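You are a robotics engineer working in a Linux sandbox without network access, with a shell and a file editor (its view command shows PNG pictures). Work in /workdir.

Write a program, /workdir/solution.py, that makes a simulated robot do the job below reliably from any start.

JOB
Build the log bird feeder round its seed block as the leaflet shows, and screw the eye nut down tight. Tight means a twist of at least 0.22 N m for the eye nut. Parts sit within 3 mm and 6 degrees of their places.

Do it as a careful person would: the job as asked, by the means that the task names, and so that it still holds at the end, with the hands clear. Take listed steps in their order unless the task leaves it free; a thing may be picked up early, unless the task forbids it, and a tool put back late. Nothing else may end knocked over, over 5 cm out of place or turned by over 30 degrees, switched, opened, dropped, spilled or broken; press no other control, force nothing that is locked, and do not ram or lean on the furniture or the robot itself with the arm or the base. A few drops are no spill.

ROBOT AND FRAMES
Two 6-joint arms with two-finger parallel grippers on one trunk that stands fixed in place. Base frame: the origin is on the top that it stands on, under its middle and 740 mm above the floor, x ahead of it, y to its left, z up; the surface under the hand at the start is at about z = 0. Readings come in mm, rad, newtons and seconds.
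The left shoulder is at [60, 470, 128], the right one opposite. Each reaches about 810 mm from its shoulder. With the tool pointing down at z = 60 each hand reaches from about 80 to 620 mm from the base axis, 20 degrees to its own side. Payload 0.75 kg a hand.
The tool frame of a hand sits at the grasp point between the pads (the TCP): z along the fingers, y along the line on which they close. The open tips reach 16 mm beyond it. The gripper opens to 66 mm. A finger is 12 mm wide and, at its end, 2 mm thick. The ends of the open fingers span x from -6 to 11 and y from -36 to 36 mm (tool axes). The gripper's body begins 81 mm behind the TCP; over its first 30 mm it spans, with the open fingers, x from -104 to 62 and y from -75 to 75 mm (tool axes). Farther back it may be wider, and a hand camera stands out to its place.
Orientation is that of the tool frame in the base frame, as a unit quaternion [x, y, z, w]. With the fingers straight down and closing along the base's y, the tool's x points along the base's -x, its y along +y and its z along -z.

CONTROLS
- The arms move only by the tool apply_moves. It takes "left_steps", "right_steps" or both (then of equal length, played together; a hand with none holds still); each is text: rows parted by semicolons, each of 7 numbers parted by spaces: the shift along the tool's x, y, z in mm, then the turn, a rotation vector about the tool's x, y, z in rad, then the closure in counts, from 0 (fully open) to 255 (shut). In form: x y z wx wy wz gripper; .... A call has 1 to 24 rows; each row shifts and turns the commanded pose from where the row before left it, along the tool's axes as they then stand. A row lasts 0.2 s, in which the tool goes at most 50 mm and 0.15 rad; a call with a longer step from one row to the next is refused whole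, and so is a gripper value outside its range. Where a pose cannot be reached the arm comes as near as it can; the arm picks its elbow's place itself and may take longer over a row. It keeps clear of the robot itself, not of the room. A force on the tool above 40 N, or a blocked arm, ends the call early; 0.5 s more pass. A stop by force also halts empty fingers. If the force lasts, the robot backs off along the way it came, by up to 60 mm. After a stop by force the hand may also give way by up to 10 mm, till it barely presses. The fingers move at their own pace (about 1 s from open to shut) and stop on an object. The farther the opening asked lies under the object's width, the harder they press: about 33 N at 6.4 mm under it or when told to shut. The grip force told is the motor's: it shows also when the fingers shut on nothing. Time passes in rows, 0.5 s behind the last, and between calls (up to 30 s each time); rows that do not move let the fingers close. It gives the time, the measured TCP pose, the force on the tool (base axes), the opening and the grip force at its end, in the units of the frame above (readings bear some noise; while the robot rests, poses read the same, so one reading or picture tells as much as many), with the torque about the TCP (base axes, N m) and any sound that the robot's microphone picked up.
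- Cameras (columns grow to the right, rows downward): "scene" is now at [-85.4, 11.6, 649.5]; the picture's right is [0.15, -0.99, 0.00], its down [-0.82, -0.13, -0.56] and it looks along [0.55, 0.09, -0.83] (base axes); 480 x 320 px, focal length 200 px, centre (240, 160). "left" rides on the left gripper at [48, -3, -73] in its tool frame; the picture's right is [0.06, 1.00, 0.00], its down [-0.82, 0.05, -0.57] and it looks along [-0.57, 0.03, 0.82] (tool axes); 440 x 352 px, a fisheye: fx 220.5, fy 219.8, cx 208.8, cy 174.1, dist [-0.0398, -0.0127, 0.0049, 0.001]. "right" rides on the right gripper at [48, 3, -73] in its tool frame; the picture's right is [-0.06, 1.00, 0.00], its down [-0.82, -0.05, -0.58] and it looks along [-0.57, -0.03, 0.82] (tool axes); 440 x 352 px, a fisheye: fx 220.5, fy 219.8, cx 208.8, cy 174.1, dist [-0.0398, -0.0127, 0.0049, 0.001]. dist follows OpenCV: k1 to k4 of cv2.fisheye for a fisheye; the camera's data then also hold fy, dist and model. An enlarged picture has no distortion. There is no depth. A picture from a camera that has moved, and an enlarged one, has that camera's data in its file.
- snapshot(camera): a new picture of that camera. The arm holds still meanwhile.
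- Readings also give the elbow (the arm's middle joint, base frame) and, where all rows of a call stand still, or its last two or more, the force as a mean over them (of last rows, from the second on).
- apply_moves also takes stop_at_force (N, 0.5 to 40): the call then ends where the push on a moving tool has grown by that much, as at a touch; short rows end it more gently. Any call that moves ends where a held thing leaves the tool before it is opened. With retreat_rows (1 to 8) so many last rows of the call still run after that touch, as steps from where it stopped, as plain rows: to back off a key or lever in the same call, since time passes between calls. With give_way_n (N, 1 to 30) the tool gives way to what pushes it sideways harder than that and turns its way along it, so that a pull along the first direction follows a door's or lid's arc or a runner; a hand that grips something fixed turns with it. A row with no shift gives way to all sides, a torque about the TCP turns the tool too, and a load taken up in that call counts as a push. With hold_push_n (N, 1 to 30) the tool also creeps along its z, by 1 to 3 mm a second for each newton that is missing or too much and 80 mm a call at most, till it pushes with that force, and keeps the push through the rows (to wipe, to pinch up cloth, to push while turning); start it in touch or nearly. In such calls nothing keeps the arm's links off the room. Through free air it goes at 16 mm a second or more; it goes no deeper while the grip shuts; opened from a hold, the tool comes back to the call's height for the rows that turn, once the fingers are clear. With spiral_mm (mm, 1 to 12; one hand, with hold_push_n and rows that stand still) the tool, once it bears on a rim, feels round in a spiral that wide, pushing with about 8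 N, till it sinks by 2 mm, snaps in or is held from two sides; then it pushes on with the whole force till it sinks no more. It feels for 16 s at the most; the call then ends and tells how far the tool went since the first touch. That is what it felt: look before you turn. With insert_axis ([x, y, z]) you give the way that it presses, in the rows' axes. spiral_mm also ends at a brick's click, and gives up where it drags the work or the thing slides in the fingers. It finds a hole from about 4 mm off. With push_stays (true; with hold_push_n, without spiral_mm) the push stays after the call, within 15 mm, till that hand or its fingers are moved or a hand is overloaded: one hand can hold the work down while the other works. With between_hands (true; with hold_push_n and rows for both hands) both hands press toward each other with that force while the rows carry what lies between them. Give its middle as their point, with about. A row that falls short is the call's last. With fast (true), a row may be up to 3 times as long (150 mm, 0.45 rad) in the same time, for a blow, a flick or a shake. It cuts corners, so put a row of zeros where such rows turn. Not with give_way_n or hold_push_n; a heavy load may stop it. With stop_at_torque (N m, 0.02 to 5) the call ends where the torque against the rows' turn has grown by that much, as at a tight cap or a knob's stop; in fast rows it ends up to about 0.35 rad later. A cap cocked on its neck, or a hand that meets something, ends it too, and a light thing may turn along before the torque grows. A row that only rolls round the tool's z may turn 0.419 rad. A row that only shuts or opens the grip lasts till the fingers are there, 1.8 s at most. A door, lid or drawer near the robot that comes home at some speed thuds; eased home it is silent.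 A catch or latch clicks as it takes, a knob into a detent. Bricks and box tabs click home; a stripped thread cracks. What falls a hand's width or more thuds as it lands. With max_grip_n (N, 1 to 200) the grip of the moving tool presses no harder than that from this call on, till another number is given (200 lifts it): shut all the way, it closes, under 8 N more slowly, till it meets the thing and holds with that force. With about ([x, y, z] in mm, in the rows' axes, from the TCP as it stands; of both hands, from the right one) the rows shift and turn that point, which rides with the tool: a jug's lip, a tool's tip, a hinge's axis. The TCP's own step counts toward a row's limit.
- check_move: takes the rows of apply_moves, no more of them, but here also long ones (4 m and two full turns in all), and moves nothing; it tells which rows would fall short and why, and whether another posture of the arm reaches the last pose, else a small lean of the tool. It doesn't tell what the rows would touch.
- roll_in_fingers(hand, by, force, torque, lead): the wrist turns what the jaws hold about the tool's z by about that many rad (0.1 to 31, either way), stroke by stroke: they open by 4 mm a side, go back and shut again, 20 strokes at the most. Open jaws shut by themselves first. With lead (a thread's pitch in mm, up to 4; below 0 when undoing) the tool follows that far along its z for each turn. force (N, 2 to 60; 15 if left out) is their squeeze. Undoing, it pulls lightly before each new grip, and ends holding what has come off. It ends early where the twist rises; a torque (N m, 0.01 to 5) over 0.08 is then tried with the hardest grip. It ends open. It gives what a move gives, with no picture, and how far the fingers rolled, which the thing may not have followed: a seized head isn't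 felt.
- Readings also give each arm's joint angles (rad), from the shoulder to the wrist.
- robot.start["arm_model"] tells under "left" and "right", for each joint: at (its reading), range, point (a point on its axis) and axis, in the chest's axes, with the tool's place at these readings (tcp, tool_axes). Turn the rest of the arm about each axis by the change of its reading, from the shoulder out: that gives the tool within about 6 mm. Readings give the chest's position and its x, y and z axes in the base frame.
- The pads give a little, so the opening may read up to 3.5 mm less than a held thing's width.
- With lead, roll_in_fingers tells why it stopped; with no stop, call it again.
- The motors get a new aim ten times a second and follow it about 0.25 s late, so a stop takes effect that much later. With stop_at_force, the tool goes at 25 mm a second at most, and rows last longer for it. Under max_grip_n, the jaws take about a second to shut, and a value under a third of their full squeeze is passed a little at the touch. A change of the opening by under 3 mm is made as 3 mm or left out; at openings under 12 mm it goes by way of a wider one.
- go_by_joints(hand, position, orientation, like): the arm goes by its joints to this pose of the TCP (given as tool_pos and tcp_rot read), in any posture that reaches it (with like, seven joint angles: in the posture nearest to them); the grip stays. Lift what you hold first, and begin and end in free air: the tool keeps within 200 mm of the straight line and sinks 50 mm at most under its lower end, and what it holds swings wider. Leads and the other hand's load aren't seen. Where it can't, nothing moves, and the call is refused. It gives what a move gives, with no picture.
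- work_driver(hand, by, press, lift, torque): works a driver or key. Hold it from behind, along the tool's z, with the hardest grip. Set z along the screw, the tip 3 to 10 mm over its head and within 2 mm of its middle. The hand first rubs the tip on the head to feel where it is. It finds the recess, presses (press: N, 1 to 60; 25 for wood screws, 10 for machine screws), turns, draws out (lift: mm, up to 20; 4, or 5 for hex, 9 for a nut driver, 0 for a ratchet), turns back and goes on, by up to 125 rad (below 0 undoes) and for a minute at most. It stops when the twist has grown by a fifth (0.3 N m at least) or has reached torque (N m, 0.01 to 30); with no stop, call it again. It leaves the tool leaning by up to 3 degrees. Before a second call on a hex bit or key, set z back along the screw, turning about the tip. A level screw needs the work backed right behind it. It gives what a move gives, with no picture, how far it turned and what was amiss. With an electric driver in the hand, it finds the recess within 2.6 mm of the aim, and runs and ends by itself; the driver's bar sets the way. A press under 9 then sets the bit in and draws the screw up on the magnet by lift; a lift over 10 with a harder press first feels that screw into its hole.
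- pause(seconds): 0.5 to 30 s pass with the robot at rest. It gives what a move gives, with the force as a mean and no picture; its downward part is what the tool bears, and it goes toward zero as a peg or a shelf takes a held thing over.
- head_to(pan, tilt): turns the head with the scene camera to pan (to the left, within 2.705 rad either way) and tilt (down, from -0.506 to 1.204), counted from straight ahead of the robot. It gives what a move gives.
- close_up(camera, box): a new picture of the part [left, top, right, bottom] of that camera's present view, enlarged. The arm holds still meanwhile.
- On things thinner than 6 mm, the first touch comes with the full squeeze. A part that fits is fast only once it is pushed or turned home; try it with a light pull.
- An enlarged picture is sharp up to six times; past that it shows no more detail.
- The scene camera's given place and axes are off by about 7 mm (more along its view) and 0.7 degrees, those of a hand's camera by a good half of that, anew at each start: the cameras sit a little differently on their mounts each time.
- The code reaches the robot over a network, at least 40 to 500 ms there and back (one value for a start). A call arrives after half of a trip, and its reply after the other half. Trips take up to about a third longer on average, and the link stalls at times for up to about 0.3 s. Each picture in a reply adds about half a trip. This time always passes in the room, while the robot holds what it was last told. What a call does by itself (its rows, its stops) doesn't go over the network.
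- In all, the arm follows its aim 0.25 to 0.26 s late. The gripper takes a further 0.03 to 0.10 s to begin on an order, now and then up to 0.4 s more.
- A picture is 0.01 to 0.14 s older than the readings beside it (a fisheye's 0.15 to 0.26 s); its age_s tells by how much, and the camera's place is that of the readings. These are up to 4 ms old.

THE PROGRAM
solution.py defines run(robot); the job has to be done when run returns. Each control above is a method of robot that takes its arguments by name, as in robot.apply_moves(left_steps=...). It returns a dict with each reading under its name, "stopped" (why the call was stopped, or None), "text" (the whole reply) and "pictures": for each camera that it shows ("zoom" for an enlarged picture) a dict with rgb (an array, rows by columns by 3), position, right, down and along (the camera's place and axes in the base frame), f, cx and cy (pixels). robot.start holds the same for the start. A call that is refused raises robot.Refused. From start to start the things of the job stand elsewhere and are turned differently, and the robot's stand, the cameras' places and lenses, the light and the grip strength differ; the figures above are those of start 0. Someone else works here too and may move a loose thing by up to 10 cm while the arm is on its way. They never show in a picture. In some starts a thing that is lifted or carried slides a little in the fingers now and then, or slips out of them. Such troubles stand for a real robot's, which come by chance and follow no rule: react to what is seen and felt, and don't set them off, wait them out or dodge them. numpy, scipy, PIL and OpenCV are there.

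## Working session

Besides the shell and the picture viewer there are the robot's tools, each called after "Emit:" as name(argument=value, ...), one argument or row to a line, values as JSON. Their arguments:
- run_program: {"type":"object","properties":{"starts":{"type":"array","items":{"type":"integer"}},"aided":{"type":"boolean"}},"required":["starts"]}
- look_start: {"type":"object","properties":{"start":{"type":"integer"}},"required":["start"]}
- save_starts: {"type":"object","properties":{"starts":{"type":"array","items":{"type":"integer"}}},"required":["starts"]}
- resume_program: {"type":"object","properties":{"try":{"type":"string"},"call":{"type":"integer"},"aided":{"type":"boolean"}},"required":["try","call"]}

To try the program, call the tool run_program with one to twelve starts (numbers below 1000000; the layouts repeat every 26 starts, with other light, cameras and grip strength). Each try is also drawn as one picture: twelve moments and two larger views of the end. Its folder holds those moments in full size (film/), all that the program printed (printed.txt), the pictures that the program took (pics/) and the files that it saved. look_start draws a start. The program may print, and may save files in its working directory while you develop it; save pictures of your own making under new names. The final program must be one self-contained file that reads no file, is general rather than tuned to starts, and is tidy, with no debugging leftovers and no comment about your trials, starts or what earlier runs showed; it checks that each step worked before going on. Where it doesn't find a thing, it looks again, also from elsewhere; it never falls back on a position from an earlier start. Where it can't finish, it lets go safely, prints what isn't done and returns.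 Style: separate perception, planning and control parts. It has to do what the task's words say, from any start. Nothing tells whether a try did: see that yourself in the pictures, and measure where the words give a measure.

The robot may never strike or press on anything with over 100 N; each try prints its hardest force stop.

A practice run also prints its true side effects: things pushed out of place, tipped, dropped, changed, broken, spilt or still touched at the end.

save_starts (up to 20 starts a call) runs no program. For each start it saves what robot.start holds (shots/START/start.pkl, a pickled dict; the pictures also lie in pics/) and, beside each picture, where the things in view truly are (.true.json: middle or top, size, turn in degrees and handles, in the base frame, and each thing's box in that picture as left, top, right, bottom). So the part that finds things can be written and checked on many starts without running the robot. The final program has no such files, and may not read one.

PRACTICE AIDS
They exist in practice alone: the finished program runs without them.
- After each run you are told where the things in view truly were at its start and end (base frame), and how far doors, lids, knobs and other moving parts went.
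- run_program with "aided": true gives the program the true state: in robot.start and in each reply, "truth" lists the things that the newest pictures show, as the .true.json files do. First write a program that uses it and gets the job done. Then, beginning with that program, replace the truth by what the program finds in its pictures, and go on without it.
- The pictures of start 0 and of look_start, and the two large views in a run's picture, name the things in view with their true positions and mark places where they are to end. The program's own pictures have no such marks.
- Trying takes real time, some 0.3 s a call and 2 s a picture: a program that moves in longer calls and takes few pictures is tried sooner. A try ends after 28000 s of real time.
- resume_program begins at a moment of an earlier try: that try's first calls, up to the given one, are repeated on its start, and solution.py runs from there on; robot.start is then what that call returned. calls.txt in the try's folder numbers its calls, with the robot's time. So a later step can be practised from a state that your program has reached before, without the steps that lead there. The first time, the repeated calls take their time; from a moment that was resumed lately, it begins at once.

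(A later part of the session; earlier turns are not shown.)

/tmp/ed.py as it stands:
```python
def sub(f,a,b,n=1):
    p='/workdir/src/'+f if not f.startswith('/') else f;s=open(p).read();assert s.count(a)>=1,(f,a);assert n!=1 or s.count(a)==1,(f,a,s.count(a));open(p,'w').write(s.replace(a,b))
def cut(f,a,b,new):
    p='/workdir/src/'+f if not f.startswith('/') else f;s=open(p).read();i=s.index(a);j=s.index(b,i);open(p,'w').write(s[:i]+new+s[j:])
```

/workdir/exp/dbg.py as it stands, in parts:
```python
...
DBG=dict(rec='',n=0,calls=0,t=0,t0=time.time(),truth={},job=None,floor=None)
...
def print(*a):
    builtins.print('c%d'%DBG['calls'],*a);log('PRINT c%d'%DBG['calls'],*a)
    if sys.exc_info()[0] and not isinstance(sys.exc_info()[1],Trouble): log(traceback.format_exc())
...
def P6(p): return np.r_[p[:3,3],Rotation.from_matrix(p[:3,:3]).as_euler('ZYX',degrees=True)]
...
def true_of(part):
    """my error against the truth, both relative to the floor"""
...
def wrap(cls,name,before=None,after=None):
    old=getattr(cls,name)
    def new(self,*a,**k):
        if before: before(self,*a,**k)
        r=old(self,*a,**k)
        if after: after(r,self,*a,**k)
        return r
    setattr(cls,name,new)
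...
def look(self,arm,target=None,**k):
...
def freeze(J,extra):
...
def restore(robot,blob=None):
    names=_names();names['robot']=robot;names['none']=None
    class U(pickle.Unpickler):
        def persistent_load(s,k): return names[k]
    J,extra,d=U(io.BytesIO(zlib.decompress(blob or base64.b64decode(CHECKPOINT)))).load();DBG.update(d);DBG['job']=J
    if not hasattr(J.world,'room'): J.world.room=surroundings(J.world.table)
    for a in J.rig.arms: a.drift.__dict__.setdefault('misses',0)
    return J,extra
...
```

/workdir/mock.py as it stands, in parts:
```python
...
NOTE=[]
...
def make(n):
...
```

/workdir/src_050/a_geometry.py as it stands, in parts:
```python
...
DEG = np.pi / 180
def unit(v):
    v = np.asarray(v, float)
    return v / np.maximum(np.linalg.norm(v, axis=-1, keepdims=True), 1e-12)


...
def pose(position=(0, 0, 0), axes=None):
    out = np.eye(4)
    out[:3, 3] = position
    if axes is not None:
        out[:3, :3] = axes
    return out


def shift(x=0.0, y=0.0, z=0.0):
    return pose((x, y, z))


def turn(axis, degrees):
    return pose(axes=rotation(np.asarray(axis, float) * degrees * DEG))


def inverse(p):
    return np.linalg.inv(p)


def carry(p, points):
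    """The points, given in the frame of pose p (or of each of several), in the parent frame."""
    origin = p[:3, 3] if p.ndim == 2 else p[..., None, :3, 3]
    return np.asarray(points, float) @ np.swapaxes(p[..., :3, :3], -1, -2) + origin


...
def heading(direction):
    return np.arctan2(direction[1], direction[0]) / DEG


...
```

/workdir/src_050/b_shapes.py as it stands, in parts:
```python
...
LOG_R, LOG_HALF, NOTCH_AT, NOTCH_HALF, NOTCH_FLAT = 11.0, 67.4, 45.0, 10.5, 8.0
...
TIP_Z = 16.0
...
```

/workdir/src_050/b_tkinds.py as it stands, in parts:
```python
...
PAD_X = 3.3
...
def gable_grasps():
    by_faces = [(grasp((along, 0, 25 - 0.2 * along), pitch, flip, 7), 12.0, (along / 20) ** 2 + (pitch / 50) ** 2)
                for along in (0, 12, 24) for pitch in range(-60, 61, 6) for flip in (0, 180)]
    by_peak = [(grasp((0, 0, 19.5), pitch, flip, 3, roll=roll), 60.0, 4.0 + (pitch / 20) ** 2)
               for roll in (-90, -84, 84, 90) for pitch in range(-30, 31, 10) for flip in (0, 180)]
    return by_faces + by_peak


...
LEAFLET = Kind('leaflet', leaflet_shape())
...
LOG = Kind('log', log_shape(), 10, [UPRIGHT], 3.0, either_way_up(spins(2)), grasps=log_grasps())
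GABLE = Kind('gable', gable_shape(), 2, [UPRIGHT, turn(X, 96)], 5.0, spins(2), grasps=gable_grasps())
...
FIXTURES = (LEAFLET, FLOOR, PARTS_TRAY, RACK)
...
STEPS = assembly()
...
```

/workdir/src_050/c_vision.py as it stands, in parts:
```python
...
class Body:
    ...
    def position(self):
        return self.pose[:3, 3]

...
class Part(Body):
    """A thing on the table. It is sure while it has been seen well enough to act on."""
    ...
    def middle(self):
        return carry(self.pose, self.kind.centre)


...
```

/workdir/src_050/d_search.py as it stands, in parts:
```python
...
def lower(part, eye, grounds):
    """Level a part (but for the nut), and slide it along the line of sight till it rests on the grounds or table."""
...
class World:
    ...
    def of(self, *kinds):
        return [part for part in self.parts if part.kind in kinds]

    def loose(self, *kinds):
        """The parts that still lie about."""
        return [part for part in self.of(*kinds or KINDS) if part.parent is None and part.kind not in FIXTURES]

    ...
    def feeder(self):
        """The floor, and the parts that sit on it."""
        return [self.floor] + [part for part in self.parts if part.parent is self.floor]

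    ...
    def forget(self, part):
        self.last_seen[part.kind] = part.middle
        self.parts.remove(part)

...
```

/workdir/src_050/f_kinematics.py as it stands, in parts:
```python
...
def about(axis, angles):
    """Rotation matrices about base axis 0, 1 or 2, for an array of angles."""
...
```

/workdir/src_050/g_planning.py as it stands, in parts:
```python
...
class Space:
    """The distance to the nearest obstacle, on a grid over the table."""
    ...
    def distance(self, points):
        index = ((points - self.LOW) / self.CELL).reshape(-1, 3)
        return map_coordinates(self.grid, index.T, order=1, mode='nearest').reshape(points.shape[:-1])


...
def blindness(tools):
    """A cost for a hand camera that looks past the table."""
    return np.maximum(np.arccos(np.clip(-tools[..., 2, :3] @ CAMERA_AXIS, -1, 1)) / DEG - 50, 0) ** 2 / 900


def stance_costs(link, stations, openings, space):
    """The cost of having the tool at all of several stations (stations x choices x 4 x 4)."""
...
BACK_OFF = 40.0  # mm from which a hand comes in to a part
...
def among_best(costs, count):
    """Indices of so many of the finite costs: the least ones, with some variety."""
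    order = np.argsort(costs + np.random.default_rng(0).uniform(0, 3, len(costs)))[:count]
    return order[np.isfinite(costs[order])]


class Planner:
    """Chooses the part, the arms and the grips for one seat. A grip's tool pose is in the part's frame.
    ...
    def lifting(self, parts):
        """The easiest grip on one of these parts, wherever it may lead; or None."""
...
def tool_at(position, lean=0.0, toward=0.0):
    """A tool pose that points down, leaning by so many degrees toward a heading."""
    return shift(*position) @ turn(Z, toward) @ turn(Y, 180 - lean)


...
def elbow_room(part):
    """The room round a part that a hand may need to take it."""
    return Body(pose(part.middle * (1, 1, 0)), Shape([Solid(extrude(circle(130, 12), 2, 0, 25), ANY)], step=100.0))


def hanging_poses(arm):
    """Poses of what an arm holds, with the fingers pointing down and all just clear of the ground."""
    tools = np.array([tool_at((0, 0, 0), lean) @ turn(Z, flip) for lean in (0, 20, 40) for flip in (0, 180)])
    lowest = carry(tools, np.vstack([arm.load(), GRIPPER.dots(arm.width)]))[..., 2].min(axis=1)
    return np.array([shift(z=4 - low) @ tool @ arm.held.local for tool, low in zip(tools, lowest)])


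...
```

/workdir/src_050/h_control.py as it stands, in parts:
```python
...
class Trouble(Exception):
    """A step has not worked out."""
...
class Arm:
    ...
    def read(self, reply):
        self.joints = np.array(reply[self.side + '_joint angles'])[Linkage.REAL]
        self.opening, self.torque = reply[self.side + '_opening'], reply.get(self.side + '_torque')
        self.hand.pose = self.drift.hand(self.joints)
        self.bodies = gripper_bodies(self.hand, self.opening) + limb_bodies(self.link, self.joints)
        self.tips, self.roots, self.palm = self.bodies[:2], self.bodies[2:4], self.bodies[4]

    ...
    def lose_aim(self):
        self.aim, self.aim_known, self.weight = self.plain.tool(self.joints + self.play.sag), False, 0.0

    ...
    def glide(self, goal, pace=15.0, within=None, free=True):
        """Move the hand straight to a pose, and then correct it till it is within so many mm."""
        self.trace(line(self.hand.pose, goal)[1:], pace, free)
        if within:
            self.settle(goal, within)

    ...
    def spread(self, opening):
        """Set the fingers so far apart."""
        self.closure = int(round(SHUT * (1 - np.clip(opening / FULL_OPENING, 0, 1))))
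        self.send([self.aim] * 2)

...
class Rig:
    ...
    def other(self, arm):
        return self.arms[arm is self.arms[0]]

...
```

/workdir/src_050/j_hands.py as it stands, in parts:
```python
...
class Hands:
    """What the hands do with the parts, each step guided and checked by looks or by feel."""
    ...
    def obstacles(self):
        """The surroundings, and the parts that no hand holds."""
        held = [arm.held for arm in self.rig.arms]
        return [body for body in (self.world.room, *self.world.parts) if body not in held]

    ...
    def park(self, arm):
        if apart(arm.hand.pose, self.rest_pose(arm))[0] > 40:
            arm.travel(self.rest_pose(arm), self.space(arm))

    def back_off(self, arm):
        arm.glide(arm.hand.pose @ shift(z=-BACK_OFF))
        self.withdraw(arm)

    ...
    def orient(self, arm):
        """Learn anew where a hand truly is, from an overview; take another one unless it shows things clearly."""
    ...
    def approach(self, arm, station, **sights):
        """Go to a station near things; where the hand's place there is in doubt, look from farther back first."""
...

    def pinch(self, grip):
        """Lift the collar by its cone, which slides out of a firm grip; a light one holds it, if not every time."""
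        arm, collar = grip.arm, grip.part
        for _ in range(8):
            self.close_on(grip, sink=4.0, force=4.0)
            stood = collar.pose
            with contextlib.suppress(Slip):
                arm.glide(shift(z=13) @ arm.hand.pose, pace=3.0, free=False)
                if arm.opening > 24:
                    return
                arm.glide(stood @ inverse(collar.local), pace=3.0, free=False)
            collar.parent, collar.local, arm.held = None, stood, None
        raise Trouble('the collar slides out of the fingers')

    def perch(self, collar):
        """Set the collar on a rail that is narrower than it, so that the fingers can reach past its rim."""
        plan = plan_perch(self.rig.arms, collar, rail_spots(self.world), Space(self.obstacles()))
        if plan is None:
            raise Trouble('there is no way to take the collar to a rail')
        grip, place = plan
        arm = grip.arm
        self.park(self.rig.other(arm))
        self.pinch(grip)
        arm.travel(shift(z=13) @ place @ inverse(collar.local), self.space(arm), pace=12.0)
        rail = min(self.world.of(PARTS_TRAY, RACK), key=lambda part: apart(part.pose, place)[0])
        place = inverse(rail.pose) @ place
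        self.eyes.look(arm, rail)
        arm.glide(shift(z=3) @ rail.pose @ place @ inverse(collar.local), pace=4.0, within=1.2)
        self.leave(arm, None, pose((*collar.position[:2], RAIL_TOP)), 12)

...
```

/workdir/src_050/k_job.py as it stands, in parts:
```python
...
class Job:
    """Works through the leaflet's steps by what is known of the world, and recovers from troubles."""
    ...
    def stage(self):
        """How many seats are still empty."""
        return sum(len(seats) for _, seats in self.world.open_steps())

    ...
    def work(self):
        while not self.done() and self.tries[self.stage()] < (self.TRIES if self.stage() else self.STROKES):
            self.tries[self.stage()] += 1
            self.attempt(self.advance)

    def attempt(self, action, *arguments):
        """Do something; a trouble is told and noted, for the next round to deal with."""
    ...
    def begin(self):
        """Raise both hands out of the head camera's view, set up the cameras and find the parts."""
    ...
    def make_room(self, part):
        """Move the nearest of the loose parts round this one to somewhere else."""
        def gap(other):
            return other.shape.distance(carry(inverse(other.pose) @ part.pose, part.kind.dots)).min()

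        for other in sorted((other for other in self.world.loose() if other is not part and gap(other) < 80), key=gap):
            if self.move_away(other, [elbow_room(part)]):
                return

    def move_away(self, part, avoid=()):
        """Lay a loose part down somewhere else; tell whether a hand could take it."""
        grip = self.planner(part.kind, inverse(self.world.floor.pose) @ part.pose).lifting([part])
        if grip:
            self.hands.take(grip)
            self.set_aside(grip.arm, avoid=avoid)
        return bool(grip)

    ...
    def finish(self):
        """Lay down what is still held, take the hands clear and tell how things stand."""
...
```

```bash
cd /workdir && cat > /tmp/e.py <<'EOF'
exec(open('/tmp/ed.py').read())
sub('g_planning.py','''def hanging_poses(arm):''','''def slides(part, space, random):
    """Level shifts by which a part can slide without running into something; first those that gain it most room."""
    shifts = about(2, np.arange(0, 360, 3) * DEG)[:, None, :, 0] * np.arange(0, 165, 4)[:, None]
    moved, lengths = carry(part.pose, part.kind.dots) + shifts[:, :, None], np.linalg.norm(shifts, axis=2)
    gaps, room = space.distance(moved), space.distance(moved * (1, 1, 0) + 40 * Z)
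    free = np.logical_and.accumulate(((gaps > 0) | (gaps[:, :1] < 3)).all(axis=2), axis=1) & (lengths > 20)
    free &= np.all(np.abs(part.middle + shifts - (490, 0, 0)) < (170, 560, np.inf), axis=2)
    costs = np.where(free, lengths / 20 - (room.min(axis=2) + room.mean(axis=2)) / 2, np.inf)
    best = among_best(costs.min(axis=1) + random.uniform(0, 3, len(costs)), 40)
    return shifts[best, costs[best].argmin(axis=1)]


def plan_shove(arms, part, obstacles, random):
    """An arm, and the poses between which its shut fingers push a part to where there is more room; or None."""
    space, beside = Space(obstacles), Space([*obstacles, part])
    skin, normals = carry(part.pose, part.shape.skin), part.shape.skin_normals @ part.pose[:3, :3].T
    turns = np.array([tool_at((0, 0, 0), lean, toward) @ turn(Z, spin) @ shift(-PAD_X, 0, -TIP_Z)
                      for lean in (0, 15, 30, 45) for toward in range(0, 360, 30) for spin in range(0, 360, 45)])
    for slide in slides(part, space, random):
        back, options = skin[normals @ unit(slide) < -0.7], []
        for arm, share in itertools.product(arms, (0.3, 0.55)) if len(back) else ():
            height = back[:, 2].min() + share * min(np.ptp(back[:, 2]), 2 * LOG_R)
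            starts = shift(*(np.median(back, axis=0) - 15 * unit(slide))[:2], height) @ turns
            way = [shift(*step) @ starts for step in np.linspace(0, slide + 10 * unit(slide), 9)]
            cost = stance_costs(arm.link, np.array([starts, starts @ shift(z=-BACK_OFF)]), 0.0, beside)
            cost += stance_costs(arm.link, np.array([*way, way[-1] @ shift(z=-BACK_OFF)]), 0.0, space)
            k = np.argmin(cost + blindness(starts))
            options += [(cost[k], arm, starts[k], way[-1][k])] * int(np.isfinite(cost[k]))
        if options:
            return min(options, key=lambda option: option[0])[1:]
    return None


def hanging_poses(arm):''')
sub('j_hands.py','''    def pinch(self, grip):''','''    def shove(self, part):
        """Push a loose part with shut fingers to where there is more room round it, if there is a way."""
        plan = plan_shove(self.rig.arms, part, [body for body in self.obstacles() if body is not part], self.random)
        if plan is None:
            return
        arm, start, end = plan
        self.park(self.rig.other(arm))
        arm.spread(0.0)
        self.approach(arm, start @ shift(z=-BACK_OFF))
        self.eyes.look(arm)
        arm.glide(start @ shift(z=-14), within=2.0)
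        arm.glide(start, within=1.5)
        arm.glide(end, pace=6.0, free=False)
        part.pose = end @ inverse(start) @ part.pose
        self.back_off(arm)

    def pinch(self, grip):''')
sub('k_job.py','''        """Move the nearest of the loose parts round this one to somewhere else."""''','''        """Move the nearest of the loose parts round this one to somewhere else; failing that, push this one clear."""''')
sub('k_job.py','''            if self.move_away(other, [elbow_room(part)]):
                return
''','''            if self.move_away(other, [elbow_room(part)]):
                return
        self.hands.shove(part)
''')
EOF
python3 /tmp/e.py && awk 'length>120' src/*.py; cat dev.py | head -20; cat layouts.py | head -40
cat > exp/e17.py <<'EOF'
DBG['stop']=lambda J:J.world.floor is not None
def run(robot):
    job=Job(robot);DBG['job']=job
    job.begin()
    for arm in job.rig.arms: job.hands.orient(arm);job.hands.park(arm)
    open('cp_begin.bin','wb').write(freeze(job,None))
    floor=job.world.floor
    print('floor',P6(floor.pose))
EOF
python3 build.py exp/dbg.py exp/e17.py
```

```text
"""development loader: exec the src modules into one namespace"""
import glob,os,json,pickle,sys,time
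_src=''.join(open(f).read() for f in sorted(glob.glob('/workdir/'+os.environ.get('SRC','src')+'/*.py')))
open('/tmp/all_src.py','w').write(_src)
exec(compile(_src,'/tmp/all_src.py','exec'))
np.set_printoptions(precision=2,suppress=True,linewidth=220)
def load_pic(path):
    d=json.load(open(path.replace('.png','.json')))
    d={k:(np.array(v) if isinstance(v,list) else v) for k,v in d.items()}
    d['rgb']=cv2.imread(path)[:,:,::-1].copy()
    return d
def grid(ims,cols,out='/workdir/m.png'):
    h=max(i.shape[0] for i in ims);w=max(i.shape[1] for i in ims)
    M=np.zeros((h*((len(ims)+cols-1)//cols),w*cols,3),np.uint8)
    for k,i in enumerate(ims): M[k//cols*h:k//cols*h+i.shape[0],k%cols*w:k%cols*w+i.shape[1]]=i
    cv2.imwrite(out,M)
def overlay(view,bodies,blockers=(),S=2,crop=None):
    im=cv2.resize(view.rgb[:,:,::-1].clip(0,255).astype(np.uint8),None,fx=S,fy=S,interpolation=cv2.INTER_CUBIC)
    tr=Trace(view,list(bodies),[*bodies,*[b for b in blockers if b not in bodies]])
    if len(tr.local):
"""approximate true worlds of the 26 layouts, for offline planner tests"""
from dev import *
def truth(s):
    T={}
    for c in ['scene','left','right']:
        for t in json.load(open(f'/workdir/shots/{s}/pics/000_{c}.true.json'))['things']: T[(t['name'],tuple(t['centre']))]=t
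    return list(T.values())
NAMED={'feeder floor':FLOOR,'notched log':LOG,'gable':GABLE,'seed block':SEED_BLOCK,'feeder roof':ROOF,'copper collar':COLLAR,'eye nut':NUT}
def from_truth(t):
    k=NAMED[t['name']];s=k.shape
    R=turn(Z,t['yaw']+(90 if k is ROOF else 0))@turn(X,0 if k is ROOF else t['tilt'])
    return Part(k,shift(*t['centre'])@R@shift(*(-(s.low+s.high)/2)))
def layout(s):
    B=[from_truth(t) for t in truth(s) if t['name'] in NAMED]
    logs=[b for b in B if b.kind is LOG and b.position[2]>20]
    c=(np.min([b.position for b in logs],0)+np.max([b.position for b in logs],0))/2;yaw=wrapped(heading(logs[0].pose[:3,0])-90,180)
    B.append(Part(RACK,shift(c[0],c[1])@turn(Z,yaw)))
    g=min([b for b in B if b.kind is GABLE],key=lambda b:b.position[1])
    B.append(Part(PARTS_TRAY,shift(*g.position[:2])@turn(Z,wrapped(heading(g.pose[:3,0]),180))@shift(45,132)))
    B.append(Part(LEAFLET,shift(285,0)))
    return B
_st=pickle.load(open('/workdir/shots/1/start.pkl','rb'))
LINK={h:Linkage(_st['arm_model'][h],_st['chest position']) for h in ('left','right')}
```

Emit:
run_program(
  starts=[236],
  aided=true,
)

```text
start 236: the program ran to its end; ended at 52 s after 32 calls; force stops 0; side effects: none; picture: runs/051_start236/film.png
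truly, at the start (base frame, mm): feeder floor middle [447.0, 12.0, 103.0], turned 88.0 degrees; notched log middle [598.0, -336.0, 26.0], turned 90.0 degrees; notched log middle [598.0, -184.0, 26.0], turned 90.0 degrees; notched log middle [554.0, -336.0, 26.0], turned 90.0 degrees; notched log middle [554.0, -184.0, 26.0], turned 90.0 degrees; notched log middle [510.0, -336.0, 26.0], turned 90.0 degrees; notched log middle [510.0, -184.0, 26.0], turned 90.0 degrees; notched log middle [466.0, -336.0, 26.0], turned 90.0 degrees; notched log middle [466.0, -184.0, 26.0], turned 90.0 degrees; notched log middle [422.0, -336.0, 26.0], turned 90.0 degrees; notched log middle [422.0, -184.0, 26.0], turned 90.0 degrees; seed block middle [700.0, 167.0, 26.0], turned -83.0 degrees; gable middle [458.0, 149.0, 46.0], turned 177.0 degrees; gable middle [461.0, 193.0, 46.0], turned 177.0 degrees; feeder roof middle [412.0, 348.0, 47.0], turned 87.0 degrees; copper collar middle [598.0, 251.0, 16.0], turned 87.0 degrees
truly, at the end (base frame, mm): feeder floor middle [447.0, 12.0, 103.0], turned 88.0 degrees; notched log middle [598.0, -336.0, 26.0], turned 90.0 degrees; notched log middle [598.0, -184.0, 26.0], turned 90.0 degrees; notched log middle [554.0, -336.0, 26.0], turned 90.0 degrees; notched log middle [554.0, -184.0, 26.0], turned 90.0 degrees; notched log middle [510.0, -336.0, 26.0], turned 90.0 degrees; notched log middle [510.0, -184.0, 26.0], turned 90.0 degrees; notched log middle [466.0, -336.0, 26.0], turned 90.0 degrees; notched log middle [466.0, -184.0, 26.0], turned 90.0 degrees; notched log middle [422.0, -336.0, 26.0], turned 90.0 degrees; notched log middle [422.0, -184.0, 26.0], turned 90.0 degrees; seed block middle [700.0, 167.0, 26.0],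 turned -83.0 degrees; gable middle [458.0, 149.0, 46.0], turned 177.0 degrees; gable middle [461.0, 193.0, 46.0], turned 177.0 degrees; feeder roof middle [412.0, 348.0, 47.0], turned 87.0 degrees; copper collar middle [598.0, 251.0, 16.0], turned 87.0 degrees
c32 floor [436.8  14.1  -0.  -91.5  -0.   -0. ]
```

```bash
cd /workdir && cat > exp/e18.py <<'EOF'
wrap(Hands,'shove',lambda s,p:(log('shove',p.kind.name,P6(p.pose),true_of(p)),open('shove_%d.bin'%DBG['calls'],'wb').write(freeze(DBG['job'],p))))
_ps=plan_shove
def plan_shove(*a):
    t=time.time();r=_ps(*a);log('  plan',r and (r[0].side,P6(r[1]),P6(r[2])),'%.1f s'%(time.time()-t));return r
def run(robot):
    job=restore(robot)[0];w=job.world;DBG['job']=job
    for arm in job.rig.arms: arm.read(robot.start);arm.lose_aim()
    for kind,seats in STEPS[:7]:
        for seat in seats:
            if kind is GABLE and (w.floor.pose@seat)[0,3]<w.floor.position[0]: continue
            p=w.loose(kind)[0];p.parent,p.local,p.sure=w.floor,seat,True
    w.forget(w.loose(GABLE)[0]);w.stale=True
    DBG['stop']=lambda J:J.stage()<4
    try: job.work()
    except SystemExit: pass
    except Exception: log(traceback.format_exc());builtins.print(traceback.format_exc()[-600:])
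    job.finish()
EOF
cat > t94.py <<'EOF'
"""mock: a part lies somewhere awkward beside the half-built feeder. t94.py LAYOUTS"""
from mock import *
import mock
_shove=Hands.shove
def shove(s,p):
    b=p.pose;t=time.time();_shove(s,p);NOTE.append('shove(%.0f,%.0f;%.0fs)'%(*(p.position-b[:3,3])[:2],time.time()-t))
    if np.linalg.norm(p.position-b[:3,3])>1: lower(p,p.position+1e4*Z,[q for q in s.world.parts if q.kind in FIXTURES])
Hands.shove=shove
for n in map(int,sys.argv[1:]):
  for case in range(6):
    J=make(n);w=J.world;NOTE.clear();dev.print=lambda x:NOTE.append('['+x[9:22]+']')
    kind=GABLE if case<4 else LOG;left=4 if kind is GABLE else 6
    for k,seats in STEPS:
        for seat in seats:
            if J.stage()>left: p=w.loose(k)[0];p.parent,p.local,p.sure=w.floor,seat,True
    p=w.loose(kind)[0];F=w.floor.pose;F=F@turn(Z,-90*round(heading(F[:3,0])/90))
    p.pose=F@[shift(0,110,11)@turn(X,66),shift(10,112,18)@turn(X,88),shift(0,72,25)@turn(X,-96),shift(25,100,20)@turn(Z,25)@turn(X,90),shift(0,72,25),shift(10,-74,25)][case];p.sure=False
    t=time.time()
    while J.stage()==left and J.tries[left]<7: J.tries[left]+=1;J.attempt(J.advance)
    print(n,case,'OK' if J.stage()<left else 'FAIL',' '.join(x for x in NOTE if not x.startswith('v')),'| %.0f'%(time.time()-t),flush=True)
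EOF
export OMP_NUM_THREADS=1 OPENBLAS_NUM_THREADS=1; (timeout 560 python3 t94.py 2 3 8 > /tmp/a.txt 2>&1 & timeout 560 python3 t94.py 7 9 12 > /tmp/b.txt 2>&1; wait); cat /tmp/a.txt /tmp/b.txt | cut -c1-220
```

```text
Traceback (most recent call last):
  File "/workdir/t94.py", line 19, in <module>
    while J.stage()==left and J.tries[left]<7: J.tries[left]+=1;J.attempt(J.advance)
                                                                ~~~~~~~~~^^^^^^^^^^^
  File "/tmp/all_src.py", line 3011, in attempt
    action(*arguments)
    ~~~~~~^^^^^^^^^^^^
  File "/tmp/all_src.py", line 3041, in advance
    self.deliver(self.holder() or self.fetch(kind, seat), seat)
                                  ~~~~~~~~~~^^^^^^^^^^^^
  File "/tmp/all_src.py", line 3127, in fetch
    self.make_room(parts[0])
    ~~~~~~~~~~~~~~^^^^^^^^^^
  File "/tmp/all_src.py", line 3146, in make_room
    self.hands.shove(part)
    ~~~~~~~~~~~~~~~~^^^^^^
  File "/workdir/t94.py", line 6, in shove
    b=p.pose;t=time.time();_shove(s,p);NOTE.append('shove(%.0f,%.0f;%.0fs)'%(*(p.position-b[:3,3])[:2],time.time()-t))
                           ~~~~~~^^^^^
  File "/tmp/all_src.py", line 2747, in shove
    arm.spread(0.0)
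    ~~~~~~~~~~^^^^^
  File "/tmp/all_src.py", line 2256, in spread
    self.send([self.aim] * 2)
    ~~~~~~~~~^^^^^^^^^^^^^^^^
  File "/tmp/all_src.py", line 2151, in send
    self._heed(self.rig.call('apply_moves', **steps, **options))
               ~~~~~~~~~~~~~^^^^^^^^^^^^^^^^^^^^^^^^^^^^^^^^^^^
  File "/tmp/all_src.py", line 2278, in call
    reply = getattr(self.robot, control)(**arguments)
  File "/workdir/mock.py", line 25, in apply_moves
    s.op[h]=66*(1-v[6]/255) if v[6]<255 else s.width[h]-1.5
                                             ~~~~~~~^^^
KeyError: 'left'
7 0 OK Hgab | 3
Traceback (most recent call last):
  File "/workdir/t94.py", line 19, in <module>
    while J.stage()==left and J.tries[left]<7: J.tries[left]+=1;J.attempt(J.advance)
                                                                ~~~~~~~~~^^^^^^^^^^^
  File "/tmp/all_src.py", line 3011, in attempt
    action(*arguments)
    ~~~~~~^^^^^^^^^^^^
  File "/tmp/all_src.py", line 3041, in advance
    self.deliver(self.holder() or self.fetch(kind, seat), seat)
                                  ~~~~~~~~~~^^^^^^^^^^^^
  File "/tmp/all_src.py", line 3127, in fetch
    self.make_room(parts[0])
    ~~~~~~~~~~~~~~^^^^^^^^^^
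  File "/tmp/all_src.py", line 3146, in make_room
    self.hands.shove(part)
    ~~~~~~~~~~~~~~~~^^^^^^
  File "/workdir/t94.py", line 6, in shove
    b=p.pose;t=time.time();_shove(s,p);NOTE.append('shove(%.0f,%.0f;%.0fs)'%(*(p.position-b[:3,3])[:2],time.time()-t))
                           ~~~~~~^^^^^
  File "/tmp/all_src.py", line 2747, in shove
    arm.spread(0.0)
    ~~~~~~~~~~^^^^^
  File "/tmp/all_src.py", line 2256, in spread
    self.send([self.aim] * 2)
    ~~~~~~~~~^^^^^^^^^^^^^^^^
  File "/tmp/all_src.py", line 2151, in send
    self._heed(self.rig.call('apply_moves', **steps, **options))
               ~~~~~~~~~~~~~^^^^^^^^^^^^^^^^^^^^^^^^^^^^^^^^^^^
  File "/tmp/all_src.py", line 2278, in call
    reply = getattr(self.robot, control)(**arguments)
  File "/workdir/mock.py", line 25, in apply_moves
    s.op[h]=66*(1-v[6]/255) if v[6]<255 else s.width[h]-1.5
                                             ~~~~~~~^^^
KeyError: 'left'
```

```bash
cd /workdir && sed -i 's/    b=p.pose;t=time.time();_shove/    s.rig.robot.width.update(left=1.5,right=1.5);b=p.pose;t=time.time();_shove/' t94.py; export OMP_NUM_THREADS=1 OPENBLAS_NUM_THREADS=1; (timeout 560 python3 t94.py 2 3 8 > /tmp/a.txt 2>&1 & timeout 560 python3 t94.py 7 9 12 > /tmp/b.txt 2>&1; wait); cat /tmp/a.txt /tmp/b.txt | cut -c1-220 | tail -40
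```

```text
2 0 FAIL [no hand can t] shove(34,-2;0s) [no hand can t] shove(-34,4;0s) [no hand can t] shove(-33,7;0s) [no hand can t] shove(33,-7;1s) [no hand can t] shove(-34,5;0s) [no hand can t] shove(34,-5;0s) [no hand can t] | 6
2 1 FAIL [no hand can t] shove(-34,-4;0s) [no hand can t] shove(39,15;0s) [no hand can t] shove(172,-27;0s) [no hand can t] shove(5,-50;0s) [no hand can t] shove(-4,-34;0s) [no hand can t] shove(-4,-34;1s) [no hand can t
2 2 OK [no hand can t] shove(25,23;1s) [no hand can t] Hgab | 5
2 3 OK [no hand can t] shove(-30,15;0s) [no hand can t] PUT [no hand can t] shove(-24,30;1s) [no hand can t] shove(-15,141;0s) [no hand can t] Hgab | 7
2 4 FAIL [no hand can t] PUT [no hand can t] PUT [no hand can t] shove(42,34;1s) [no hand can t] PUT [no hand can t] PUT [no hand can t] shove(34,2;0s) [no hand can t] | 9
2 5 OK [no hand can t] shove(-93,-30;1s) [no hand can t] | 4
3 0 FAIL [no hand can t] shove(34,-2;0s) [no hand can t] shove(41,7;0s) [no hand can t] shove(127,-64;0s) [no hand can t] shove(-4,-34;0s) [no hand can t] shove(30,5;0s) [no hand can t] shove(4,-34;0s) [no hand can t] | 
3 1 FAIL [no hand can t] shove(-34,2;0s) [no hand can t] shove(38,6;1s) [no hand can t] shove(146,-8;0s) [no hand can t] shove(40,-62;0s) [no hand can t] shove(26,21;0s) [no hand can t] shove(-4,-34;0s) [no hand can t] |
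3 2 OK [no hand can t] shove(-25,23;1s) [no hand can t] shove(45,7;0s) [no hand can t] Hgab | 6
3 3 FAIL [no hand can t] shove(0,0;0s) [no hand can t] shove(0,0;0s) [no hand can t] shove(0,0;0s) [no hand can t] shove(0,0;0s) [no hand can t] shove(0,0;0s) [no hand can t] shove(0,0;0s) [no hand can t] | 5
3 4 OK [no hand can t] PUT [no hand can t] shove(-50,36;0s) [no hand can t] | 5
3 5 OK [no hand can t] shove(35,-35;1s) [no hand can t] shove(153,16;0s) [no hand can t] | 7
8 0 OK [no hand can t] shove(30,5;0s) [no hand can t] PUT [no hand can t] shove(-34,-4;1s) [no hand can t] shove(-34,2;0s) [no hand can t] shove(-98,-5;0s) [no hand can t] Hgab | 8
8 1 FAIL [no hand can t] shove(30,5;0s) [no hand can t] PUT [no hand can t] shove(122,-6;0s) [no hand can t] shove(11,-32;0s) [no hand can t] shove(-4,-34;0s) [no hand can t] shove(-4,-34;0s) [no hand can t] | 6
8 2 OK [no hand can t] shove(-34,25;0s) [no hand can t] PUT [no hand can t] shove(-5,30;0s) [no hand can t] Hgab | 6
8 3 FAIL [no hand can t] PUT [no hand can t] shove(0,0;0s) [no hand can t] shove(0,0;0s) [no hand can t] shove(0,0;0s) [no hand can t] shove(0,0;0s) [no hand can t] shove(0,0;0s) [no hand can t] | 5
8 4 OK [no hand can t] PUT [no hand can t] PUT [no hand can t] shove(38,38;1s) [no hand can t] PUT [no hand can t] shove(102,-5;0s) [no hand can t] Hlog | 12
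8 5 OK [no hand can t] shove(58,-58;1s) [no hand can t] shove(41,7;0s) [no hand can t] shove(30,5;0s) [no hand can t] | 8
7 0 OK Hgab | 3
7 1 FAIL [no hand can t] shove(97,15;0s) [no hand can t] shove(139,-45;1s) [no hand can t] shove(-12,-36;0s) [no hand can t] shove(0,0;1s) [no hand can t] shove(0,0;1s) [no hand can t] shove(0,0;1s) [no hand can t] | 8
7 2 OK [no hand can t] shove(-37,33;2s) [no hand can t] Hgab | 6
7 3 FAIL [no hand can t] shove(0,0;0s) [no hand can t] shove(0,0;0s) [no hand can t] shove(0,0;0s) [no hand can t] shove(0,0;0s) [no hand can t] shove(0,0;0s) [no hand can t] shove(0,0;0s) [no hand can t] | 5
7 4 OK [no hand can t] PUT [no hand can t] shove(-69,35;1s) [no hand can t] Hlog | 8
7 5 OK [no hand can t] shove(35,-35;1s) [no hand can t] shove(165,17;0s) [no hand can t] | 5
9 0 OK Hgab | 2
9 1 FAIL [no hand can t] shove(21,36;0s) [no hand can t] shove(134,-7;0s) [no hand can t] shove(50,-55;0s) [no hand can t] shove(34,4;0s) [no hand can t] shove(-11,-32;0s) [no hand can t] shove(0,0;1s) [no hand can t] | 
9 2 FAIL [no hand can t] shove(45,37;1s) [no hand can t] shove(172,-27;0s) [no hand can t] shove(30,5;0s) [no hand can t] shove(0,0;1s) [no hand can t] shove(0,0;1s) [no hand can t] shove(0,0;1s) [no hand can t] | 7
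9 3 FAIL [no hand can t] shove(-28,25;0s) [no hand can t] shove(174,-9;0s) [no hand can t] shove(41,-21;0s) [no hand can t] shove(4,-34;0s) [no hand can t] shove(-4,34;0s) [no hand can t] shove(30,-15;0s) [no hand can t]
9 4 OK [no hand can t] PUT [no hand can t] shove(-60,43;0s) [no hand can t] Hlog | 7
9 5 OK [no hand can t] shove(37,-33;1s) [no hand can t] shove(172,27;0s) [no hand can t] | 6
12 0 OK Hgab | 2
12 1 OK [no hand can t] shove(-104,22;0s) [no hand can t] Hgab | 4
12 2 OK [no hand can t] shove(-80,31;1s) [no hand can t] shove(-28,20;0s) [no hand can t] Hgab | 5
12 3 FAIL [no hand can t] shove(0,0;0s) [no hand can t] shove(0,0;0s) [no hand can t] shove(0,0;0s) [no hand can t] shove(0,0;0s) [no hand can t] shove(0,0;0s) [no hand can t] shove(0,0;0s) [no hand can t] | 5
12 4 OK [no hand can t] PUT [no hand can t] PUT [no hand can t] shove(-73,37;0s) [no hand can t] Hlog | 9
12 5 OK [no hand can t] shove(37,-33;1s) [no hand can t] | 5
```

```bash
cd /workdir && cat > t95.py <<'EOF'
from mock import *
J=make(2);w=J.world
w.parts=[w.floor,*w.of(LEAFLET)];w.floor.pose=shift(450,-400)
for kind,rest in((GABLE,GABLE.rests[1]),(LOG,LOG.rests[0])):
  P=Planner(J.rig.arms,J.hands.obstacles(),kind,w.floor.pose@STEPS[6][1][0])
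  for x in (360,420,480,540,600,660,700):
    row=[]
    for y in (0,50,100,150,250,400):
        s=''
        for yaw in (0,45,90,135):
            p=Part(kind,shift(x,y)@turn(Z,yaw)@rest);p.pose=shift(*((x,y)-p.middle[:2]))@p.pose
            t=time.time();g=P.lifting([p]);s+='%3d'%g.cost if g else '  -'
        row.append(s)
    print(kind.name,x,' |'.join(row),'%.2f'%(time.time()-t))
EOF
python3 t95.py
```

```text
gable 360   6  6  7  6 |  6  6  6  6 |  6  6  6  6 |  6  6  6  6 |  6  6  6  6 |  6  6  6  6 0.01
gable 420   7  7  8  7 |  7  8  6  6 |  6  6  6  6 |  6  6  6  6 |  6  6  6  6 |  6  6  6  6 0.01
gable 480   9  9  -  9 |  9  -  9  7 |  7 10  7  6 |  6  6  6  6 |  6  6  6  6 |  6  6  6  6 0.01
gable 540   -  -  -  - |  -  -  -  9 |  9  - 10  8 |  7  -  8  7 |  6  6  6  6 |  6  6  6  6 0.01
gable 600   -  -  -  - |  -  -  -  - |  -  -  - 11 | 10  -  -  9 |  7 10 10  7 |  6  6  7  6 0.01
gable 660   -  -  -  - |  -  -  -  - |  -  -  -  - |  -  -  -  - | 10  -  - 10 |  8 10  -  9 0.01
gable 700   -  -  -  - |  -  -  -  - |  -  -  -  - |  -  -  -  - |  -  -  -  - | 10  -  -  - 0.00
log 360   1  1  1  1 |  1  1  1  1 |  1  1  1  1 |  1  1  1  1 |  1  1  1  1 |  1  1  1  1 0.21
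log 420   1  1  1  1 |  1  1  1  1 |  1  1  1  1 |  1  1  1  1 |  1  1  1  1 |  1  1  1  1 0.19
log 480   2  2  2  2 |  1  2  1  1 |  1  1  1  1 |  1  1  1  1 |  1  1  1  1 |  1  1  1  1 0.18
log 540   3  2  3  2 |  2  3  2  2 |  1  3  2  1 |  1  2  1  1 |  1  1  1  1 |  1  1  1  1 0.18
log 600   7  3 11  3 |  3  5  7  3 |  2  8  4  2 |  2  5  3  2 |  1  1  1  1 |  1  1  1  1 0.15
log 660   -  6  -  6 |  7  -  -  3 |  3  -  -  2 |  2  - 10  2 |  2  5  6  2 |  1  1  3  1 0.11
log 700   -  -  -  - |  -  -  -  6 |  6  -  -  4 |  4  -  -  3 |  2  -  -  2 |  2  2  -  2 0.09
```

```bash
cd /workdir && cat > /tmp/e.py <<'EOF'
exec(open('/tmp/ed.py').read())
cut('g_planning.py','def slides(part, space, random):','def hanging_poses(arm):','''def slides(part, space):
    """The level directions in which a part can slide, each with how far it gets before it runs into something."""
    ways, lengths = about(2, np.arange(0, 360, 3) * DEG)[:, :, 0], np.arange(0, 165, 4)
    gaps = space.distance(carry(part.pose, part.kind.dots) + ways[:, None, None] * lengths[:, None, None])
    free = np.logical_and.accumulate(((gaps > 0) | (gaps[:, :1] < 3)).all(axis=2), axis=1)
    return zip(ways, (free * lengths).max(axis=1))


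def pushes(arms, part, space, beside):
    """How shut fingers can push a part: each a cost, the arm, its first pose and the shift. Beside has the part in."""
    skin, normals = carry(part.pose, part.shape.skin), part.shape.skin_normals @ part.pose[:3, :3].T
    turns = np.array([tool_at((0, 0, 0), lean, toward) @ turn(Z, spin) @ shift(-PAD_X, 0, -TIP_Z)
                      for lean in (0, 15, 30, 45) for toward in range(0, 360, 45) for spin in range(0, 360, 45)])
    for (way, longest), arm in itertools.product(slides(part, space), arms):
        back = skin[normals @ way < -0.7]
        if longest < 24 or not len(back):
            continue
        heights = back[:, 2].min() + np.array([0.3, 0.55]) * min(np.ptp(back[:, 2]), 2 * LOG_R)
        starts = np.vstack([shift(*(np.median(back, axis=0) - 15 * way)[:2], height) @ turns for height in heights])
        cost = stance_costs(arm.link, np.array([starts, starts @ shift(z=-BACK_OFF)]), 0.0, beside) + blindness(starts)
        for length in np.linspace(0, longest, longest // 16 + 1)[1:]:
            few = among_best(cost, 40)
            starts, ends = starts[few], shift(*(way * (length + 10))) @ starts[few]
            stations = np.array([starts, ends, ends @ shift(z=-BACK_OFF)])
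            cost = np.maximum(cost[few], stance_costs(arm.link, stations, 0.0, space))
            if not np.isfinite(cost).any():
                break
            yield cost.min(), arm, starts[np.argmin(cost)], way * length


def plan_shove(arms, part, obstacles, random):
    """An arm, and the poses between which it pushes a part to where a hand can take it, or has more room; or None."""
    planner, options = Planner(arms, obstacles, part.kind, part.pose), []
    for cost, arm, start, slide in pushes(arms, part, planner.space, Space([*obstacles, part])):
        moved = Part(part.kind, shift(*slide) @ part.pose)
        room = planner.space.distance(carry(moved.pose, part.kind.dots) * (1, 1, 0) + 40 * Z)
        reach = min(np.linalg.norm((moved.middle - each.link.shoulder)[:2]) for each in arms)
        cost += max(reach - 580, 0) / 6 - (room.min() + room.mean()) / 2 + random.uniform(0, 10)
        if np.all(np.abs(moved.middle[:2] - (490, 0)) < (170, 560)):
            options.append((cost, moved, (arm, start, shift(*(slide + 10 * unit(slide))) @ start)))
    options.sort(key=lambda option: option[0])
    for _, moved, plan in options[:80]:
        lower(moved, moved.position + 1e4 * Z, [body for body in obstacles if body.shape in GROUNDS])
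        if planner.lifting([moved]):
            return plan
    return options[0][2] if options else None


''')
sub('g_planning.py','''        lower(moved, moved.position + 1e4 * Z, [body for body in obstacles if body.shape in GROUNDS])
''','''        lower(moved, moved.position + 1e4 * Z, obstacles)
''')
sub('j_hands.py','''        """Set the collar on a rail that is narrower than it, so that the fingers can reach past its rim."""''',
'''        """If there is a way, set the collar on a rail that is narrower than it, so that the fingers get past its rim."""''')
sub('j_hands.py','''            raise Trouble('there is no way to take the collar to a rail')''','''            return''')
EOF
python3 /tmp/e.py; awk 'length>120' src/*.py
python3 - <<'EOF'
s=open('/workdir/t94.py').read()
s=s.replace(";p.sure=False\n",""";p.sure=False
    out=(F[:3,1]*(1 if case<5 else -1))
    while max(-b.shape.distance(carry(inverse(b.pose)@p.pose,p.shape.skin)).min() for b in w.feeder())>0.5: p.pose=shift(*(out*0.5+0.1*Z))@p.pose
""").replace("J.tries[left]<7","J.tries[left]<10")
open('/workdir/t94.py','w').write(s)
EOF
export OMP_NUM_THREADS=1 OPENBLAS_NUM_THREADS=1; (timeout 560 python3 t94.py 2 3 8 > /tmp/a.txt 2>&1 & timeout 560 python3 t94.py 7 9 12 > /tmp/b.txt 2>&1; wait); cat /tmp/a.txt /tmp/b.txt | sed 's/\[no hand can t\]/-/g' | cut -c1-220 | tail -40
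```

```text
        """If there is a way, set the collar on a rail that is narrower than it, so that the fingers get past its rim."""
2 0 OK - shove(38,-2;0s) - shove(-124,33;2s) - Hgab | 7
2 1 OK - shove(-32,2;1s) - shove(28,1;2s) - shove(-26,-4;2s) - shove(30,0;2s) - shove(-38,6;2s) - shove(25,-7;2s) - shove(-42,4;2s) - shove(-50,3;1s) - Hgab | 21
2 2 OK - shove(33,7;1s) - shove(-40,13;2s) - Hgab | 6
2 3 FAIL - PUT - shove(0,0;0s) - shove(0,0;0s) - shove(0,0;0s) - shove(0,0;0s) - shove(0,0;0s) - shove(0,0;0s) - shove(0,0;0s) - shove(0,0;0s) - | 6
2 4 OK - PUT - PUT - shove(-70,31;2s) - | 9
2 5 OK  | 1
3 0 FAIL - shove(-28,1;1s) - shove(26,1;2s) - shove(34,4;2s) - shove(157,-8;1s) - shove(-15,-21;3s) - shove(33,-27;6s) - shove(-15,-21;6s) - shove(1,-26;5s) - shove(21,-17;5s) - | 34
3 1 FAIL - shove(-32,0;1s) - shove(34,5;2s) - shove(-38,-2;3s) - shove(38,2;3s) - shove(-38,0;3s) - shove(58,-6;3s) - shove(-42,4;3s) - shove(32,-3;2s) - shove(-37,8;3s) - | 26
3 2 OK - shove(-28,20;1s) - Hgab | 4
3 3 FAIL - shove(141,0;2s) - shove(26,-4;5s) - shove(3,-59;6s) - shove(0,-26;5s) - shove(-6,-27;5s) - shove(-5,-25;5s) - shove(7,42;5s) - shove(8,-25;5s) - shove(12,24;5s) - | 48
3 4 OK - PUT - shove(154,33;2s) - Hlog | 9
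3 5 OK  | 1
8 0 OK - shove(34,5;1s) - PUT - shove(-46,-0;2s) - shove(38,2;2s) - shove(28,25;4s) - shove(-157,-8;6s) - Hgab | 20
8 1 OK - shove(34,4;1s) - PUT - shove(-174,9;3s) - Hgab | 9
8 2 OK - shove(-36,21;2s) - PUT - shove(20,28;1s) - Hgab | 7
8 3 OK - PUT - shove(26,1;2s) - shove(27,27;6s) - shove(17,79;4s) - Hgab | 18
8 4 OK - PUT - PUT - PUT - Hlog | 9
8 5 OK  | 1
7 0 OK Hgab | 2
7 1 OK - shove(-97,10;2s) - Hgab | 5
7 2 OK - shove(121,32;2s) - Hgab | 5
7 3 OK - PUT - shove(42,21;6s) - shove(26,-1;5s) - shove(44,44;3s) - Hgab | 18
7 4 OK - PUT - shove(-75,49;3s) - Hlog | 9
7 5 OK  | 1
9 0 OK Hgab | 2
9 1 FAIL - shove(62,32;6s) - shove(-31,-8;5s) - shove(-46,-2;5s) - shove(26,0;3s) - shove(-30,-3;3s) - shove(45,7;4s) - shove(46,5;3s) - shove(92,0;3s) - shove(20,-123;5s) - | 42
9 2 OK - shove(103,33;2s) - Hgab | 6
9 3 OK - shove(132,86;3s) - Hgab | 6
9 4 OK - PUT - Hlog | 6
9 5 OK  | 1
12 0 OK Hgab | 2
12 1 OK - shove(-119,25;1s) - Hgab | 4
12 2 OK - shove(-116,38;2s) - Hgab | 4
12 3 FAIL - PUT - shove(42,27;5s) - PUT - PUT - shove(-34,-17;5s) - shove(24,14;5s) - shove(43,4;5s) - shove(-50,-5;6s) - shove(-32,12;6s) - | 40
12 4 OK - PUT - Hlog | 5
12 5 OK  | 1
```

```bash
cd /workdir && cat > /tmp/e.py <<'EOF'
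exec(open('/tmp/ed.py').read())
sub('b_tkinds.py','''60.0, 4.0 + (pitch / 20) ** 2)
               for roll in (-90, -84, 84, 90) for pitch in range(-30, 31, 10) for flip in (0, 180)]''','''60.0, 4.0 + (pitch / 22) ** 2)
               for roll in (-90, -84, 84, 90) for pitch in range(-50, 51, 10) for flip in (0, 180)]''')
sub('j_hands.py','''        """If there is a way, set the collar on a rail that is narrower than it, so that the fingers get past its rim."""''',
'''        """If it can be done, set the collar on a rail narrower than it, so that the fingers can reach past its rim."""''')
sub('g_planning.py','np.arange(0, 165, 4)','np.arange(0, 221, 4)')
sub('g_planning.py','for _, moved, plan in options[:80]:','for _, moved, plan in options[:150]:')
EOF
python3 /tmp/e.py; awk 'length>120' src/*.py; python3 t95.py | head -7
export OMP_NUM_THREADS=1 OPENBLAS_NUM_THREADS=1; (timeout 500 python3 t94.py 2 3 8 > /tmp/a.txt 2>&1 & timeout 500 python3 t94.py 7 9 12 > /tmp/b.txt 2>&1; wait); cat /tmp/a.txt /tmp/b.txt | sed 's/\[no hand can t\]/-/g' | cut -c1-220 | grep -v "^[0-9]* 5"
```

```text
gable 360   6  6  7  6 |  6  6  6  6 |  6  6  6  6 |  6  6  6  6 |  6  6  6  6 |  6  6  6  6 0.01
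gable 420   7  7  8  7 |  7  8  6  6 |  6  6  6  6 |  6  6  6  6 |  6  6  6  6 |  6  6  6  6 0.01
gable 480   9  9  -  9 |  9  -  9  7 |  7 10  7  6 |  6  6  6  6 |  6  6  6  6 |  6  6  6  6 0.01
gable 540   -  -  -  - |  -  -  -  9 |  9  - 10  8 |  7  -  8  7 |  6  6  6  6 |  6  6  6  6 0.01
gable 600   -  -  -  - |  -  -  -  - |  -  -  - 11 |  9  -  -  9 |  7 10 10  7 |  6  6  7  6 0.01
gable 660   -  -  -  - |  -  -  -  - |  -  -  -  - |  -  -  -  - |  9  -  - 10 |  8 10  -  9 0.01
gable 700   -  -  -  - |  -  -  -  - |  -  -  -  - |  -  -  -  - |  -  -  -  - | 10  -  -  - 0.00
2 0 OK - shove(38,-2;1s) - shove(-140,38;3s) - Hgab | 8
2 1 OK - shove(-32,2;1s) - shove(28,1;3s) - shove(-26,-4;2s) - shove(30,0;3s) - shove(-38,6;2s) - shove(25,-7;2s) - shove(-42,4;2s) - shove(-50,3;1s) - Hgab | 23
2 2 OK - shove(33,7;1s) - shove(-40,13;2s) - Hgab | 7
2 3 FAIL - PUT - shove(0,0;0s) - shove(0,0;0s) - shove(0,0;0s) - shove(0,0;0s) - shove(0,0;0s) - shove(0,0;0s) - shove(0,0;0s) - shove(0,0;0s) - | 7
2 4 OK - PUT - PUT - shove(-86,28;2s) - Hlog | 10
3 0 FAIL - shove(-28,1;1s) - shove(26,1;3s) - shove(34,4;2s) - shove(162,-8;1s) - shove(-23,-13;3s) - shove(27,4;10s) - shove(2,-42;10s) - shove(-16,-22;9s) - shove(18,-20;9s) - | 52
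3 1 FAIL - shove(-32,0;1s) - shove(34,5;3s) - shove(-38,-2;3s) - shove(38,2;3s) - shove(-38,0;3s) - shove(58,-6;3s) - shove(-42,4;3s) - shove(32,-3;3s) - shove(-37,8;3s) - | 28
3 2 OK - shove(-28,20;1s) - Hgab | 4
3 3 OK - shove(145,0;3s) - shove(26,8;9s) - shove(-4,-78;10s) - shove(4,-27;9s) - shove(-7,-43;9s) - shove(10,25;5s) - shove(-67,-92;7s) - Hgab | 56
3 4 OK - PUT - shove(160,25;3s) - Hlog | 9
8 0 OK - shove(34,5;1s) - PUT - shove(-46,-0;2s) - shove(38,2;2s) - shove(28,25;4s) - shove(-176,18;6s) - Hgab | 22
8 1 OK - shove(34,4;1s) - PUT - shove(-163,163;4s) - Hgab | 9
8 2 OK - shove(-36,21;2s) - Hgab | 5
8 3 OK - PUT - shove(27,1;2s) - shove(21,26;7s) - shove(16,76;4s) - Hgab | 19
8 4 OK - PUT - PUT - PUT - Hlog | 9
7 0 OK Hgab | 2
7 1 OK - shove(-97,10;2s) - Hgab | 5
7 2 OK - shove(140,38;2s) - Hgab | 6
7 3 OK - PUT - shove(26,21;8s) - shove(27,4;8s) - shove(45,23;10s) - shove(100,81;3s) - Hgab | 35
7 4 OK - PUT - shove(67,60;3s) - Hlog | 10
9 0 OK Hgab | 2
9 1 OK - shove(27,37;9s) - shove(-25,-7;12s) - shove(-98,5;5s) - Hgab | 30
9 2 OK - shove(94,61;2s) - Hgab | 6
9 3 OK - shove(79,64;3s) - Hgab | 6
9 4 OK - PUT - Hlog | 6
12 0 OK Hgab | 2
12 1 OK - shove(-119,25;1s) - Hgab | 4
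12 2 OK - shove(-107,23;2s) - Hgab | 5
12 3 OK - PUT - shove(36,29;8s) - PUT - shove(27,1;7s) - shove(-37,-8;10s) - shove(-45,7;7s) - shove(-36,227;7s) - Hgab | 46
12 4 OK - PUT - Hlog | 5
```

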